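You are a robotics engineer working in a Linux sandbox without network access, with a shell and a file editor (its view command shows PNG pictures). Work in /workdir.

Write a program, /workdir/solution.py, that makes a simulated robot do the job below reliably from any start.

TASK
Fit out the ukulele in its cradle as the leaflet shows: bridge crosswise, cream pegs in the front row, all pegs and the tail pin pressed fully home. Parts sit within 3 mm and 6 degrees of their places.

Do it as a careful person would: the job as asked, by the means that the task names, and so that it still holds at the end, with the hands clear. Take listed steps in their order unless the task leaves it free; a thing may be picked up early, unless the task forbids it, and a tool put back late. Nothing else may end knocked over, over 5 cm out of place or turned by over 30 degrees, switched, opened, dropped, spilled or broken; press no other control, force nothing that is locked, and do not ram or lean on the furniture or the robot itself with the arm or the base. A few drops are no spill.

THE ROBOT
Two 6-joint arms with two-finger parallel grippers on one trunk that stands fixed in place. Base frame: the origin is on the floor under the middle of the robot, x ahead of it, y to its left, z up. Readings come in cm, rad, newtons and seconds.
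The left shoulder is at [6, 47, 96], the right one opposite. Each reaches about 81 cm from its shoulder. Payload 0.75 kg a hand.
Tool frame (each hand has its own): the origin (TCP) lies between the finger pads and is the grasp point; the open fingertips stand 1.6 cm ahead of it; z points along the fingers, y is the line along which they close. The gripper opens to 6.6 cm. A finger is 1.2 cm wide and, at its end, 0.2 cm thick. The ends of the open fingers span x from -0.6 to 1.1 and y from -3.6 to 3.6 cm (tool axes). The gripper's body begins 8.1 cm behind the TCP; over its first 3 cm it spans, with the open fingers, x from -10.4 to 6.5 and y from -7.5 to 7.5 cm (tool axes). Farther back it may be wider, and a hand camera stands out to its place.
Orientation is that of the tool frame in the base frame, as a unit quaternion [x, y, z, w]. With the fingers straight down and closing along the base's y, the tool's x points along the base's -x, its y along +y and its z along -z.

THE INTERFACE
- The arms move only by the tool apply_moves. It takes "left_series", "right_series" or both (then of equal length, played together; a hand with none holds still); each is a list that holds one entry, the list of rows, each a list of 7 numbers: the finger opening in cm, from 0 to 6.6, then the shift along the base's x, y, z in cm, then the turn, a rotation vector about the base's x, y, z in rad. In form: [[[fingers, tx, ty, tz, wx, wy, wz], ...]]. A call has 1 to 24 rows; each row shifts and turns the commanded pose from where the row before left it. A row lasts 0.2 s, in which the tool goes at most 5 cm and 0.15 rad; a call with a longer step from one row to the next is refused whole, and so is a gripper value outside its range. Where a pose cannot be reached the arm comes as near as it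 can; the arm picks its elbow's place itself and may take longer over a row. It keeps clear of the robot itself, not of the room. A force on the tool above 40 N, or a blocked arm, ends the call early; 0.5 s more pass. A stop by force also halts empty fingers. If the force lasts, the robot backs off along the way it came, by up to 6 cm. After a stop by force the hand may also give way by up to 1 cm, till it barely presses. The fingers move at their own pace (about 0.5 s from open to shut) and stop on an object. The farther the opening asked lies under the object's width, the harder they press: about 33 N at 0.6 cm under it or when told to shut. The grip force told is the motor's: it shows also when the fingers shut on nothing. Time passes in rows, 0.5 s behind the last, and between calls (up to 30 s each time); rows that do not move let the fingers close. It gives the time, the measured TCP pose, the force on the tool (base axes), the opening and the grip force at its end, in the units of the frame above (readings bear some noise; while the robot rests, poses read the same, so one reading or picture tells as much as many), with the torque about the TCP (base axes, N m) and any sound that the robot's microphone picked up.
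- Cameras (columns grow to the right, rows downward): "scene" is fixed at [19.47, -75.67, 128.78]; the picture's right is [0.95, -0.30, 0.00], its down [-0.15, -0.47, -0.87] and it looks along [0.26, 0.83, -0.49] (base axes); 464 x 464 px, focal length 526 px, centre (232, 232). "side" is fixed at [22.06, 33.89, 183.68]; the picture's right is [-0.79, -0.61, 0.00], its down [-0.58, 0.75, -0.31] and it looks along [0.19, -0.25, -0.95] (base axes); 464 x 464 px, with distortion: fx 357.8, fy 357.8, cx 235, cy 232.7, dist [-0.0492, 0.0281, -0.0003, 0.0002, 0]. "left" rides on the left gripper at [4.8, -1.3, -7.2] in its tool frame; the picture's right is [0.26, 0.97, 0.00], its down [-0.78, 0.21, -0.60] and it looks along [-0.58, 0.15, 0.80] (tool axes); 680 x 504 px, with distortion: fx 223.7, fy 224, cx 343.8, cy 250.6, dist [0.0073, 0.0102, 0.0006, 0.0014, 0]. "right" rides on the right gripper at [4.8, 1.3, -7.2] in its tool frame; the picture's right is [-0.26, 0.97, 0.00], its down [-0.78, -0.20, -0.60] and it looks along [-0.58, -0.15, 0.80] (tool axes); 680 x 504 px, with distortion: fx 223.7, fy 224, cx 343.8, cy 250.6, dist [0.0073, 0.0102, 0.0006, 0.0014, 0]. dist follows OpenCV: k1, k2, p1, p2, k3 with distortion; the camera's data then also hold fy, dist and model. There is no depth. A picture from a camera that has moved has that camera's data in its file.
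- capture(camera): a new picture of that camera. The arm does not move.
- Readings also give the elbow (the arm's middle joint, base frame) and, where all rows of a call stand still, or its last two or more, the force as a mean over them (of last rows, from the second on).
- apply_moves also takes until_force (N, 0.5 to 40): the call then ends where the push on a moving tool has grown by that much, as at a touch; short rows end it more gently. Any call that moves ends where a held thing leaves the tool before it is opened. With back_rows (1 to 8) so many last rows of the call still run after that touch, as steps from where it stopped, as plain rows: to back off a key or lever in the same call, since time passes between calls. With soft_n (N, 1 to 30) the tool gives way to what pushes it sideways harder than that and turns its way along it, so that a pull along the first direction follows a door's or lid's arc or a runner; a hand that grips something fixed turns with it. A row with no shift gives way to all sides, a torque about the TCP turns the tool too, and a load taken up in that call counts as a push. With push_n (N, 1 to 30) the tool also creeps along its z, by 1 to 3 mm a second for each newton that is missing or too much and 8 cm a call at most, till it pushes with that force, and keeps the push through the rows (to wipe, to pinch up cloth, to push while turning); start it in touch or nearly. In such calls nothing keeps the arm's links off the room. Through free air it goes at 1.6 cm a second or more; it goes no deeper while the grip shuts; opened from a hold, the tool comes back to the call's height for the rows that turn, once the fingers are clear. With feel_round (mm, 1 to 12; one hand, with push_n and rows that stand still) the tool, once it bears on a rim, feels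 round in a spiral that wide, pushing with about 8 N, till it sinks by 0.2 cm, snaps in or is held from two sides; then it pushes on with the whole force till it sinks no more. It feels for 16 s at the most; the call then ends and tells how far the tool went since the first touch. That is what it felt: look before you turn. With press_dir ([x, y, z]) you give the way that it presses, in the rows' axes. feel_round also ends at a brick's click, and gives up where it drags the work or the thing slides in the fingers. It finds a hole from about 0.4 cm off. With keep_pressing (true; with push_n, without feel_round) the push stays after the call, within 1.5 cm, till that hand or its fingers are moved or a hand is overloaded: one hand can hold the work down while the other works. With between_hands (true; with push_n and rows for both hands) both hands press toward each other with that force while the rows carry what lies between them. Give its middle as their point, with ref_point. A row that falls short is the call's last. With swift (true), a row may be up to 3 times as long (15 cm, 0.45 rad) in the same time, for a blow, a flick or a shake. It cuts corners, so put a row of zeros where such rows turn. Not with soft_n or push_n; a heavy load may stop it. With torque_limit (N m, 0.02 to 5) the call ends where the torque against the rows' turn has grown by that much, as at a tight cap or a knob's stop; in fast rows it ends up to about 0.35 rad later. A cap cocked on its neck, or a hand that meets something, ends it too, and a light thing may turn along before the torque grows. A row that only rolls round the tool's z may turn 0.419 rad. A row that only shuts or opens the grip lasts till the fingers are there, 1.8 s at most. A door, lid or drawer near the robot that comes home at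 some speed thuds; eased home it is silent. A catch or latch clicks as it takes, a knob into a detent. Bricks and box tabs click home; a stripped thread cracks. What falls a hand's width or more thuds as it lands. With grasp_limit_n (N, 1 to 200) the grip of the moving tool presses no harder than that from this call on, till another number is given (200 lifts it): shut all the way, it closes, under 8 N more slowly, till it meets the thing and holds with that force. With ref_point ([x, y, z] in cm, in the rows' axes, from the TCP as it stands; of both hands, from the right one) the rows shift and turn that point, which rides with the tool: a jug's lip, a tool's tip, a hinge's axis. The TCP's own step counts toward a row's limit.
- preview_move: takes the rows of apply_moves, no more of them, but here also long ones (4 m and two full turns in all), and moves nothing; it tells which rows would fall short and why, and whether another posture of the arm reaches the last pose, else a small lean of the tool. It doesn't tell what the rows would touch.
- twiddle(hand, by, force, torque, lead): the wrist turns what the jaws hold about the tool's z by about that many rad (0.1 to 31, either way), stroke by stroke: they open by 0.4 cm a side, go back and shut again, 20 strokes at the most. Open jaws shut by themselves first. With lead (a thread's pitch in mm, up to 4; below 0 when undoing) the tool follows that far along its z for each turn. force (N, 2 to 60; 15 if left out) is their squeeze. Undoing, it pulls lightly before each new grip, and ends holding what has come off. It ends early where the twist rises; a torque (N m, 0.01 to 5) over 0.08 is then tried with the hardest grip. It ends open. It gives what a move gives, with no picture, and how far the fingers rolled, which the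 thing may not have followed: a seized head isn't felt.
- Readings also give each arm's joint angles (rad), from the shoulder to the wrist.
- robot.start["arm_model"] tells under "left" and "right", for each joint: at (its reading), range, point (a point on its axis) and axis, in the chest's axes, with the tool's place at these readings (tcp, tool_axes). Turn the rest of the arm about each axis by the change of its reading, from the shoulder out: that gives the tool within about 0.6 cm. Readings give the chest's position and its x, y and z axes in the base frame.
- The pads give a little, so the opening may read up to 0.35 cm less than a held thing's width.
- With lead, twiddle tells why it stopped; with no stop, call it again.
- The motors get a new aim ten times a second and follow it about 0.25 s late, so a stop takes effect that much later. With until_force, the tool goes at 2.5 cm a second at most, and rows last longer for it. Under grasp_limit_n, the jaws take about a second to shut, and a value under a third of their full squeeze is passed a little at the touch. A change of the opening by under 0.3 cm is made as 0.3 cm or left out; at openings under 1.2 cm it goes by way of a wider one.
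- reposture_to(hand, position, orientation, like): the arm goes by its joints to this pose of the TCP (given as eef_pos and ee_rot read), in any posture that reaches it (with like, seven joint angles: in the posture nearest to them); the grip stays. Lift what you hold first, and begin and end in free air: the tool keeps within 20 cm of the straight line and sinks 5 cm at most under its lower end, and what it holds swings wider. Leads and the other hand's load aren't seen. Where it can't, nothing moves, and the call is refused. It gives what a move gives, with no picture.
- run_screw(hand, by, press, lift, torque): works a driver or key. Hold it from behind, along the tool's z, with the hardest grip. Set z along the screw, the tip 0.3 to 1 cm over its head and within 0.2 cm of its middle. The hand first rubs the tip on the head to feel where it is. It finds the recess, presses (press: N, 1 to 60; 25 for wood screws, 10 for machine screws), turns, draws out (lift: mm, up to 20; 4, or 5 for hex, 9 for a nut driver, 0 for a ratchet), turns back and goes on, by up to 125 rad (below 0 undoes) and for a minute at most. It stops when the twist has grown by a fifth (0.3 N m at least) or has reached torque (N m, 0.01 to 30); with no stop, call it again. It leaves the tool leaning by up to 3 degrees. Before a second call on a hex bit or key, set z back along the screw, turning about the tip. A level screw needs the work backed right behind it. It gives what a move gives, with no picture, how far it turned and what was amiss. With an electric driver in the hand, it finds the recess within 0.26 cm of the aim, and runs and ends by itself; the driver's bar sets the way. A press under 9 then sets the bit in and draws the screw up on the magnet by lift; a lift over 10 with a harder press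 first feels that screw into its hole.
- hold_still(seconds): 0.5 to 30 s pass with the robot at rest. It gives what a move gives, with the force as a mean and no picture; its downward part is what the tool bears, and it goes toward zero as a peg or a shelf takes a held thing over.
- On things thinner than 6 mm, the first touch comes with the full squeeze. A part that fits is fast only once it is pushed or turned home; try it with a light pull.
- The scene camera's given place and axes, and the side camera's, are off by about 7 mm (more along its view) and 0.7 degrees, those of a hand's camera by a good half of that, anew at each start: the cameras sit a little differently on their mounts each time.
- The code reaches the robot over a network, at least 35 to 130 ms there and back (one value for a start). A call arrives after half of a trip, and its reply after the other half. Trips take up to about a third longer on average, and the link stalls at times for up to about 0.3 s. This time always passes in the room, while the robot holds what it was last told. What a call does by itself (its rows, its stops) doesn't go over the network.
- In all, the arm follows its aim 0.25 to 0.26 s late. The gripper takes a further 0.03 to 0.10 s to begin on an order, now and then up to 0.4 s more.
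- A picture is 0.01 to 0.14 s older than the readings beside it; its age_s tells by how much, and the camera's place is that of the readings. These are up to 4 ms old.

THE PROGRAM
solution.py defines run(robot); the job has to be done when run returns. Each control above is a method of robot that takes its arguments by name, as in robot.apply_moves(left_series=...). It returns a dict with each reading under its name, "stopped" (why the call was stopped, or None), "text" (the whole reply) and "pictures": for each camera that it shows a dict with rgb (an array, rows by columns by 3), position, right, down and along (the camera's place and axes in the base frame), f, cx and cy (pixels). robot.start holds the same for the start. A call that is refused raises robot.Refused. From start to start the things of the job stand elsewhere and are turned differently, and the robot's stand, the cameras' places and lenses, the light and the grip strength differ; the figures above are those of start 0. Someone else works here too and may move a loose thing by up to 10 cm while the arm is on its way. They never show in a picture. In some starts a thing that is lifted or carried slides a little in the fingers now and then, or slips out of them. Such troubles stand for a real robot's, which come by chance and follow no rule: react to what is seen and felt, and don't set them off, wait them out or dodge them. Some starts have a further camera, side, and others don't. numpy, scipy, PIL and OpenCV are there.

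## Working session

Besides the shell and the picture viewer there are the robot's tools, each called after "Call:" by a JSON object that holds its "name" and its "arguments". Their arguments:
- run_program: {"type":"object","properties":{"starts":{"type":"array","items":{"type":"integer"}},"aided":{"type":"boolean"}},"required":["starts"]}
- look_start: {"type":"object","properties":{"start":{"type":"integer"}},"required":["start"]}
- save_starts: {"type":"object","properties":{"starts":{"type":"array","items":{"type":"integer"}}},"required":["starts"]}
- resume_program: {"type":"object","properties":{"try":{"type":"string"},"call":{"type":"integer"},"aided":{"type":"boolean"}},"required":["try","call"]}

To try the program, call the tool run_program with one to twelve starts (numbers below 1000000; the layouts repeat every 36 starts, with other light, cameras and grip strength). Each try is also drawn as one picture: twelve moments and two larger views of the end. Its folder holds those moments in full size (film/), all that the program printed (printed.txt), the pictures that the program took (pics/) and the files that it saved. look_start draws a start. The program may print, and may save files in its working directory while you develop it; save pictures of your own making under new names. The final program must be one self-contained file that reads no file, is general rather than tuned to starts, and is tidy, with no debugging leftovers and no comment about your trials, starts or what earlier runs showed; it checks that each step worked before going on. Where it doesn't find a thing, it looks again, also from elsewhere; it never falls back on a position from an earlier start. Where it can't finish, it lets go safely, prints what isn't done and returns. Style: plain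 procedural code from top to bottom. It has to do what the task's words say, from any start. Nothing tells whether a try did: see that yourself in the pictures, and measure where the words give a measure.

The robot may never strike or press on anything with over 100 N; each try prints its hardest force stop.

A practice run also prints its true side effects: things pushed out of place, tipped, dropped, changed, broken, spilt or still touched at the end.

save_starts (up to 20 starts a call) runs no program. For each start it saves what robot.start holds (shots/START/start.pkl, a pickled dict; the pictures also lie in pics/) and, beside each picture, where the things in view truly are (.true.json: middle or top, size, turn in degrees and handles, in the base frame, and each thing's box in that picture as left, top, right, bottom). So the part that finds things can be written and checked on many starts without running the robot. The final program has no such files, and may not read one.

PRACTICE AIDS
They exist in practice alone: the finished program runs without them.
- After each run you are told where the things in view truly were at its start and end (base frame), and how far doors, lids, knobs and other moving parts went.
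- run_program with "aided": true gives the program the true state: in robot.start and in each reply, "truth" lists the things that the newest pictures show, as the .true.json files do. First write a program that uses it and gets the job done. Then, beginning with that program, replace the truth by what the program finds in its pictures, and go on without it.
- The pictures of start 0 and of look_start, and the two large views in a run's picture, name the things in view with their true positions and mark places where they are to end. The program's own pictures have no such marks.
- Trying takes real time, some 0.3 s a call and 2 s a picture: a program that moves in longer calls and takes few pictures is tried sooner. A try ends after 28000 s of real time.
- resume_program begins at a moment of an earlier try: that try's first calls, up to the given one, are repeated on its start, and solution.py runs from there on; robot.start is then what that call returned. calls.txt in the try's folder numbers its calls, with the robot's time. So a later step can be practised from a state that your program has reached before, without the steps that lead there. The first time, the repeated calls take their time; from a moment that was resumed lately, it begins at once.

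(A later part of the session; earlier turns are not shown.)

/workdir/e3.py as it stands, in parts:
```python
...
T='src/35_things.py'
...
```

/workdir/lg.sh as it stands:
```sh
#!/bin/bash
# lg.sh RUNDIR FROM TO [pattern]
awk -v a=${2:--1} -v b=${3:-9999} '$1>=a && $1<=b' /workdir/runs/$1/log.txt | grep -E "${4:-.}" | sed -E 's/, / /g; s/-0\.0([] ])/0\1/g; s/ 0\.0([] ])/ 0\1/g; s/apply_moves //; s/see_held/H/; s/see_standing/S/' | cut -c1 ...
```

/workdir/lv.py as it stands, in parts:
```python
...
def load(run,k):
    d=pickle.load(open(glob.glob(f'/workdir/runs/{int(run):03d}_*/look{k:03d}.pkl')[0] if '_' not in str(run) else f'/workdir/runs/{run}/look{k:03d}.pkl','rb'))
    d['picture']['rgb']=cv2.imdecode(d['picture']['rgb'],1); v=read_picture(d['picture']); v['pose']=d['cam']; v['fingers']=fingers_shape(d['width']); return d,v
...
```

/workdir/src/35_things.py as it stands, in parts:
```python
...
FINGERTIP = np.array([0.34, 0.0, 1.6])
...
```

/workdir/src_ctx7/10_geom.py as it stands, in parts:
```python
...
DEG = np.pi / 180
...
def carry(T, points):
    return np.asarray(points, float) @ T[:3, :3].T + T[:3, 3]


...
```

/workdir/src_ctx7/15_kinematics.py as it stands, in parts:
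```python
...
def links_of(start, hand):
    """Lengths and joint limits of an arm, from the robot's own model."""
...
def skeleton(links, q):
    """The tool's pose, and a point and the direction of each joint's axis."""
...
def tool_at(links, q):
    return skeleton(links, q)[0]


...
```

View /workdir/v/a.png

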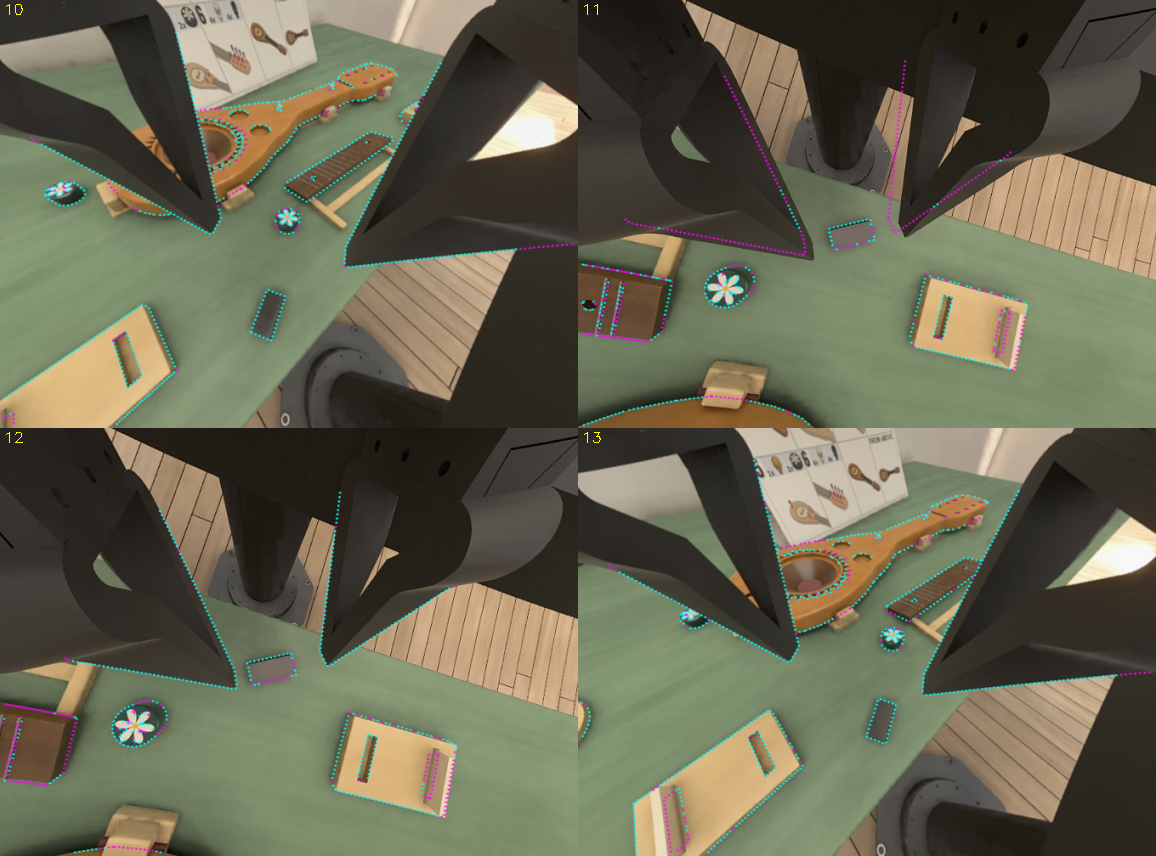

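```bash
cd /workdir; ./lg.sh 020_start0 22 23 | cut -c1-250; python3 - <<'E'
from lv import *
r=pickle.load(open('/workdir/shots/0/start.pkl','rb'))
for k in (11,12,14,15):
    D,v=load('020_start15',k); L=links_of(r,D['hand']); T,p,a=skeleton(L,D['q']); print(k,T[:3,3].round(1),'wrist',p[3].round(1),'elbow',p[2].round(1),D['q'].round(2))
M=pickle.load(open('/workdir/runs/019_start1/moves.pkl','rb'))
for d in sorted(glob.glob('/workdir/runs/0[12][0789]_start*')):
    try: M=pickle.load(open(d+'/moves.pkl','rb'))
    except Exception: continue
    W=np.array([skeleton(m['links'],m['q'])[1][3] for m in M if m['ran']]); k=W[:,0].argmin(); print(d[-11:],W[k].round(1),end='; ')
E
rm -f v/a.png; python3 lv.py 020_start0 22 23 24 25 26 46 47 48 50 51 r=60 n=5 s=300
```

```text
22 H -0.23 -0.06 h +0.72 +1.04 r -3.9 +4.2 +0.1 F [-1 1 5] w 0.68 [1.21 -0.03 2.4] uku 0.89/564 nut 0.67/33 nut 0.69/33
22 line_up 4 -0.23 -0.06 h +0.72 +1.04 r -3.9 +4.2 +0.1
22 sink 0.36 -0.28 -0.13 h +0.54 +0.86 r -4.1 +4.2 +0.1 [5 5 3]
22 sink 0.27 -0.32 -0.18 h +0.37 +0.70 r -4.2 +4.3 +0.1 [-16 -15 3]
22 sink 0.2 -0.22 -0.11 h +0.35 +0.67 r -4.1 +4.2 +0.0 [-19 -19 3]
22 sink 0.35 -0.33 -0.06 h +0.01 +0.34 r -4.1 +4.3 -0.1 [-13 -13 4]
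22 sink 0.2 -0.38 -0.10 h -0.10 +0.23 r -4.2 +4.4 -0.1 [3 3 4]
22 sink 0.2 -0.38 -0.10 h -0.10 +0.23 r -4.3 +4.3 -0.1 [-16 -16 4]
22 sink 0.1 -0.37 -0.09 h -0.11 +0.23 r -4.3 +4.5 -0.3 [-19 -18 4]
22 sink 0.1 -0.32 -0.02 h -0.10 +0.23 r -4.3 +4.4 -0.2 [-21 -20 6]
22 sink 0.1 -0.18 -0.00 h -0.10 +0.22 r -4.1 +4.2 -0.1 [-6 -5 8]
22 sink 0.1 -0.16 -0.00 h -0.09 +0.22 r -4.1 +4.2 -0.1 [-12 -10 7]
22 sink 0.1 -0.04 -0.01 h -0.12 +0.18 r -3.8 +4.0 -0.3 [-12 -12 8]
22 sink 0.1 +0.14 -0.00 h -0.26 +0.01 r -3.5 +3.6 +0.1 [3 2 5]
22 sink 0.2 +0.16 +0.00 h -0.37 -0.10 r -3.2 +3.6 -0.1 [-7 -6 7]
22 sink 0.2 +0.18 -0.01 h -0.37 -0.10 r -3.3 +3.6 -0.1 [-2 -2 8]
22 sink 0.1 +0.20 +0.01 h -0.39 -0.12 r -3.2 +3.5 -0.2 [0 1 9]
22 call 103 {'stopped': 'stopped in row 2 (right hand): the force on the tool passed its limit at 40 N (the readings are from after the stop); the commanded pose is now t
22 sink 0.1 +0.19 +0.02 h -0.38 -0.11 r -3.2 +3.6 -0.3 [-6 -4 2]
23 H +0.06 -0.03 h -0.63 -0.23 r -4.1 +5.5 -0.2 F [-6 -4 2] w 0.68 [1.43 -0.05 2.54] uku 0.87/543 nut 0.44/17 nut 0.92/23
23 enter ----- nut True 21
23 push_in 0 +0.06 -0.03 h -0.63 -0.23 r -4.1 +5.5 -0.2
11 [27.6  7.8 82.1] wrist [17.2  1.9 98.1] elbow [ 11.5 -22.9 114. ] [ 1.35  0.75  1.38 -0.76  0.7  -1.84]
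12 [27.2  7.9 81.4] wrist [17.3  1.9 97.6] elbow [ 11.6 -22.7 113.8] [ 1.34  0.75  1.38 -0.73  0.68 -1.87]
14 [27.6  8.1 82. ] wrist [17.4  2.1 98.1] elbow [ 11.6 -22.8 113.8] [ 1.34  0.75  1.37 -0.74  0.7  -1.87]
15 [27.5  8.3 81.9] wrist [17.4  2.1 98. ] elbow [ 11.7 -22.8 113.8] [ 1.34  0.75  1.37 -0.73  0.68 -1.87]
/017_start0 [ 22.2  -4.8 113.8]; 017_start15 [ 18.8  17.1 113.9]; 017_start29 [ 24.2 -46.1 113.7]; /017_start3 [ 17.5  -2.  113.3]; /018_start0 [25.  -6.  96.1]; 018_start29 [24.6  5.6 97.7]; /018_start5 [27.5  1.  93.8]; /018_start8 [29.5 13.  98.2]; /019_start1 [ 30.6 -30.7 113. ]; 019_start10 [ 28.1  -0.6 100. ]; 019_start11 [ 24.2  -2.5 114.3]; /019_start2 [ 33.5   4.2 102.3]; /019_start4 [ 27.5  -0.6 102.3]; /019_start6 [ 29.5  -1.7 102.1]; /019_start7 [29.1  2.7 93.2]; /019_start9 [22.6 -8.4 90.4]; /020_start0 [20.  -0.1 91. ]; 020_start15 [16.9  4.2 89.4]; /020_start3 [12.5 -4.  93.1]; /020_start5 [24.9  0.5 93.5]; 
```

View /workdir/v/a.png

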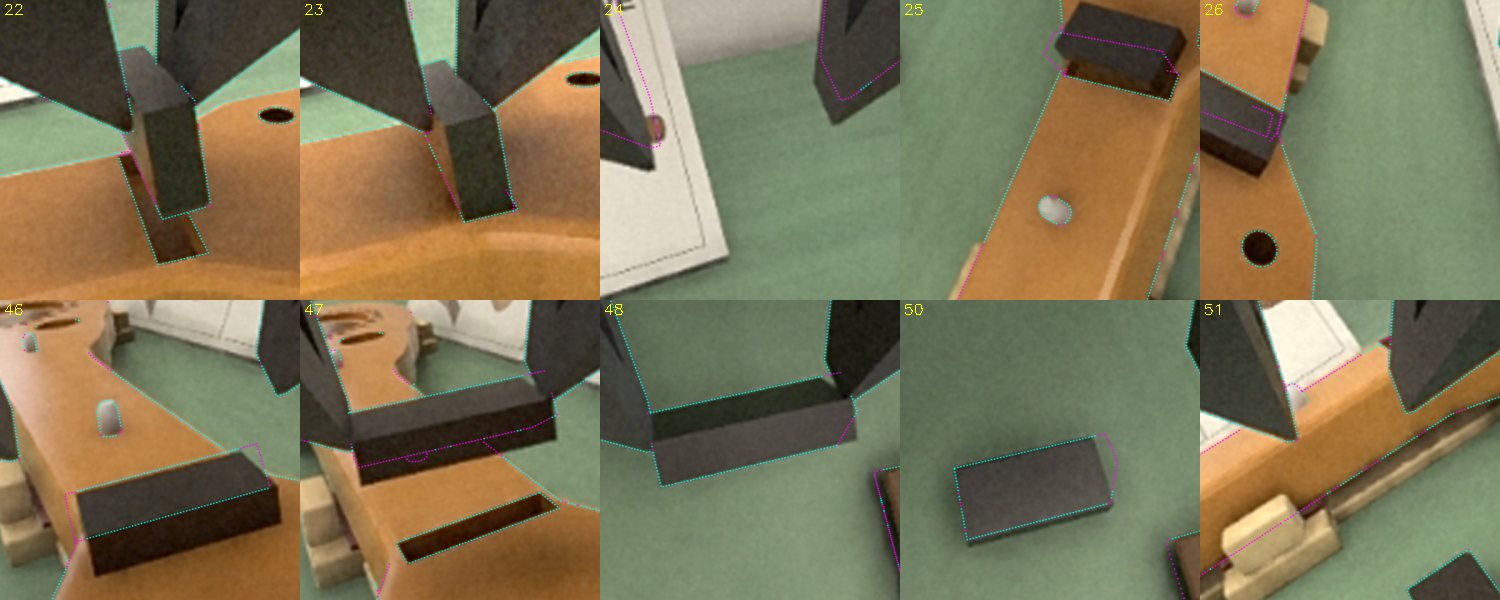

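```bash
cd /workdir; python3 - <<'E'
from lv import *
r=pickle.load(open('/workdir/shots/0/start.pkl','rb'))
for run,ks in (('020_start0',(23,24)),('019_start2',(66,67)),('020_start15',(79,80)),('019_start1',(236,237,238))):
    S=pickle.load(open(f'/workdir/runs/{run}/sends.pkl','rb')); print(run)
    rows=[s for s in S if s[0] in ks]; n=len([s for s in rows if s[0]==ks[0]])
    for k,h,aim,q,m in rows[max(0,n-4):n+5]:
        L=links_of(r,h); print('  ',k,m,'tip',carry(tool_at(L,q),FINGERTIP).round(2),'aim-q',((aim-q)/DEG).round(2))
E
grep -h "stopped" runs/020_start0/log.txt | head -1 | cut -c1-400; grep -n -i "stop" runs/020_start0/calls.txt | head -3; sed -n 100,108p runs/020_start0/calls.txt | cut -c1-300
```

```text
020_start0
   23 2 tip [61.54 -9.31 78.83] aim-q [ 0.28 -0.33 -0.43 -0.05 -0.47  0.48]
   23 2 tip [61.55 -9.32 78.83] aim-q [ 0.24 -0.21 -0.48  0.06 -0.77  0.61]
   23 2 tip [61.57 -9.31 78.81] aim-q [ 0.21 -0.36 -0.42  0.07 -1.08  0.69]
   23 2 tip [61.57 -9.3  78.82] aim-q [0. 0. 0. 0. 0. 0.]
   24 3 tip [61.85 -9.   79.67] aim-q [-0.12 -1.82  0.36 -0.2  -0.47  0.12]
   24 3 tip [61.88 -8.98 79.78] aim-q [-0.11 -1.71  0.33 -0.21 -0.39  0.29]
   24 9 tip [62.55 -8.37 85.84] aim-q [-0.04 -2.71  1.8  -0.3  -0.59  0.51]
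019_start2
   66 2 tip [61.15 -8.64 79.06] aim-q [ 0.11 -0.42 -0.17 -0.15 -0.9   0.69]
   66 2 tip [61.15 -8.64 79.05] aim-q [ 0.06 -0.33 -0.17 -0.15 -1.21  0.91]
   66 2 tip [61.18 -8.63 79.03] aim-q [-0.01 -0.32 -0.28  0.08 -1.35  0.79]
   66 2 tip [61.14 -8.62 79.06] aim-q [0. 0. 0. 0. 0. 0.]
   67 3 tip [61.18 -8.55 79.4 ] aim-q [-0.11 -1.69 -0.53 -0.48 -0.24  0.07]
   67 3 tip [61.42 -8.38 79.87] aim-q [-0.08 -1.63  0.07 -0.47 -0.24  0.07]
   67 9 tip [62.07 -7.82 85.67] aim-q [-0.01 -2.96  1.66 -0.53 -0.49  0.45]
020_start15
   79 2 tip [53.62 -5.9  77.92] aim-q [ 0.01 -0.27 -0.37  0.38 -0.16 -0.46]
   79 2 tip [53.61 -5.88 77.81] aim-q [-0.03 -0.39 -0.24  0.49 -0.66 -0.44]
   79 2 tip [53.65 -6.01 77.74] aim-q [ 0.06 -0.19 -0.68 -0.14 -0.1   0.22]
   79 2 tip [53.7  -6.05 77.72] aim-q [0. 0. 0. 0. 0. 0.]
   80 3 tip [53.8  -6.17 78.06] aim-q [-0.07 -1.64 -0.33  0.09 -0.19 -0.16]
   80 3 tip [53.83 -6.23 78.16] aim-q [-0.08 -1.6  -0.27  0.09 -0.1  -0.16]
   80 9 tip [54.19 -6.88 83.9 ] aim-q [-0.   -2.84  1.94 -0.19 -1.14  0.17]
019_start1
   236 9 tip [ 63.28 -12.82  82.78] aim-q [-0.16 -0.3  -0.23  0.12 -0.27 -0.16]
   237 6 tip [ 63.46 -12.88  81.34] aim-q [-0.1  -0.26 -0.37 -0.18  0.05  0.33]
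   238 6 tip [ 63.22 -13.03  80.56] aim-q [0.16 2.26 0.7  0.13 1.02 0.1 ]
   238 3 tip [ 63.22 -13.03  80.62] aim-q [-0.04 -1.53 -0.43  0.09 -0.06 -0.07]
   238 7 tip [ 63.13 -13.11  82.66] aim-q [-0.02 -3.14 -0.97  0.13  0.2  -0.21]
   238 3 tip [ 63.14 -13.1   82.87] aim-q [ 0.   -3.09 -0.64  0.02 -0.19  0.19]
22 call 103 apply_moves {'stopped': 'stopped in row 2 (right hand): the force on the tool passed its limit at 40 N (the readings are from after the stop); the commanded pose is now the measured one', 'stopped in row 2 (right hand)': 'the force on the tool passed its limit at 40 N (the readings are from after the stop); the
100 208.4 s apply_moves
101 209.4 s apply_moves
102 210.5 s apply_moves
103 211.8 s apply_moves
104 211.9 s capture
105 213.4 s apply_moves
106 214.9 s apply_moves
107 217.3 s apply_moves
108 217.4 s capture
```

```bash
cd /workdir; ./lg.sh 020_start3 47 61 | cut -c1-135; ./lg.sh 020_start3 110 122 | cut -c1-135;  rm -f v/a.png; python3 lv.py 020_start3 50 52 53 55 58 110 113 115 116 full n=3
```

```text
47 S True [47.72 -56.17 74.58] uku 0.10/1 tai 0.78/33 tai 0.78/33
48 S True [47.72 -56.18 74.59] uku 0.00/0 tai 1.03/52 tai 1.03/52
49 H -61.03 -37.88 h -0.33 +0.27 r +55.9 +70.7 +0.2 F [21 -2 -9] w 1.64 [2.54 -0.03 2.32] uku 0.07/1 tai 0.69/29 tai 0.89/45
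49 pick tail pin True right cost 6.14 w 1.8 tilt 55.0 True
50 H -27.68 +6.63 h -1.31 -1.30 r +0.6 +0.3 0 F [-3 -17 7] w 1.64 [2.53 -0.04 2.31] uku 0.14/12 tai 0.56/34 tai 0.63/46
50 call 195 {'right hand out of reach approached as far as the arm can': "row 4 (row 4: the arm would meet the robot's body; short by 0
51 H -27.58 +6.62 h -1.97 -1.96 r 0 +0.4 0 F [-4 -17 8] w 1.64 [2.54 -0.05 2.32] uku 0.00/0 tai 0.66/44 tai 0.62/46
51 call 198 {'right hand out of reach approached as far as the arm can': "row 1 (row 1: the arm would meet the robot's body; short by 0
52 set_down True [34.0 -2.0 73.99] [33.83 -2.11 75.64] 2.28 uku 0.39/147 tai 0.89/124 tai 0.89/124
53 S True [33.35 -2.45 77.52] tai 1.10/33 tai 0.01/1 tai 1.05/33
53 pick tail pin False left cost 0.01 w 1.8 tilt 10.01 False
55 S True [33.18 -2.39 77.92] uku 0.98/36 tai 0.86/25 tai 0.86/25
56 S True [33.17 -2.4 77.95] uku 0.00/0 tai 0.84/28 tai 0.84/28
57 H -28.17 +6.07 h +3.30 +3.37 r -107.9 +136.9 -6.2 F [14 16 -9] w 1.62 [1.52 0.11 -0.75] uku 0.82/26 tai 0.62/19 tai 1.02/35
57 pick tail pin True right cost 15.54 w 1.8 tilt 42.0 True
57 call 226 {'stopped': 'stopped in row 21 (right hand): the force on the tool passed its limit at 40 N (the readings are from after th
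58 H -29.93 +3.07 h +2.07 +2.67 r -80.9 +8.6 -0.5 F [8 5 -4] w 1.62 [1.52 0.11 -0.75] tai 0.19/5 tai 0.15/6 tai 0.18/7
58 call 229 {'stopped': 'stopped in row 7 (right hand): the force on the tool passed its limit at 40 N (the readings are from after the
59 H -29.64 +2.95 h +2.08 +2.67 r -79.8 +9.5 -0.1 F [2 4 -2] w 1.62 [1.52 0.11 -0.75] tai 0.30/13 tai 0.42/13 tai 0.31/14
59 call 232 {'stopped': 'stopped in row 7 (right hand): the force on the tool passed its limit at 41 N (the readings are from after the
59 call 234 {'heard': 'thud'}
59 call 235 {'heard': 'thud'}
60 set_down False [34.35 -6.35 74.64] [35.57 -5.92 80.08] 79.52 uku 0.00/0 tai 0.04/2 tai 0.04/2
61 S False None tai 0.12/6 tai 0.23/9 tai 0.15/8
61 pick tail pin False left cost 5.49 w 1.8 tilt 45.0 False
110 find black peg 1 True [47.21 -29.17 77.89] 179.99
112 S True [47.2 -29.18 77.89] bla 0.63/19 bla 0.88/28 bla 0.77/25
113 S True [47.18 -29.18 77.89] uku 0.95/383 bla 0.73/32 bla 0.73/32
114 H -11.08 +3.30 h +3.06 +3.08 r +171.8 -53.2 +2.3 F [9 8 -12] w 1.45 [1.97 0.01 -0.64] uku 0.94/403 bla 0.87/38
114 pick black peg 1 True right cost 33.77 w 1.6 tilt 57.0 True
114 call 425 {'right hand out of reach approached as far as the arm can': "row 15 (row 15: the arm would meet the robot's body; short b
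115 H -14.42 +33.44 h +7.61 +8.21 r +26.2 +79.3 -0.2 F [-4 -7 10] w 1.43 [1.97 0.02 -0.65] uku 0.61/140 uku 0.66/154 bla 0.81/36
115 call 427 {'right hand out of reach approached as far as the arm can': "row 1 (row 1: the arm would meet the robot's body; short by 
115 call 429 {'right hand out of reach approached as far as the arm can': "row 1 (row 1: the arm would meet the robot's body; short by 
116 H -14.59 +33.01 h +6.97 +7.57 r +25.3 +81.0 -1.3 F [0 1 -4] w 1.43 [1.97 0.02 -0.64] uku 0.70/155 uku 0.69/155 bla 0.84/37
116 call 431 {'right hand out of reach approached as far as the arm can': "row 1 (row 1: the arm would meet the robot's body; short by 
116 call 432 {'right hand out of reach approached as far as the arm can': "row 1 (row 1: the arm would meet the robot's body; short by 
116 call 433 {'right hand out of reach approached as far as the arm can': "row 1 (row 1: the arm would meet the robot's body; short by 
116 call 434 {'right hand out of reach approached as far as the arm can': "row 6 (row 6: the arm would meet the robot's body; short by 
116 call 436 {'heard': 'thud thud'}
117 set_down False [33.5 -2.0 74.5] [34.49 -1.77 84.83] 83.11 uku 0.77/196 bla 0.08/9 bla 0.08/9
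118 S False None bla 0.11/2 bla 0.58/17 bla 0.46/5
118 pick black peg 1 False right cost 7.9 w 1.6 tilt 60.03 False
119 find black peg 1 True [31.41 -4.49 78.45] 175.37
121 S True [31.38 -4.5 78.37] uku 0.81/47 bla 0.79/107 bla 0.79/107
121 call 454 {'left hand out of reach approached as far as the arm can': "row 10 (row 10: the arm would meet the robot's body; short by
122 S True [31.38 -4.5 78.3] uku 0.00/12 bla 0.89/100 bla 0.89/100
122 call 456 {'left hand out of reach approached as far as the arm can': "row 4 (row 4: the arm would meet the robot's body; short by 0
122 call 457 {'the left wrist leant on something up to 5 N': ''}
122 H -34.48 -9.18 h +3.98 +4.02 r +109.9 +138.8 -4.3 F [3 -20 -10] w 0.61 [0.37 0 1.45] 
122 pick black peg 1 False left cost 20.38 w 1.6 tilt -37.0 True
122 call 459 {'heard': 'thud thud thud thud'}
```

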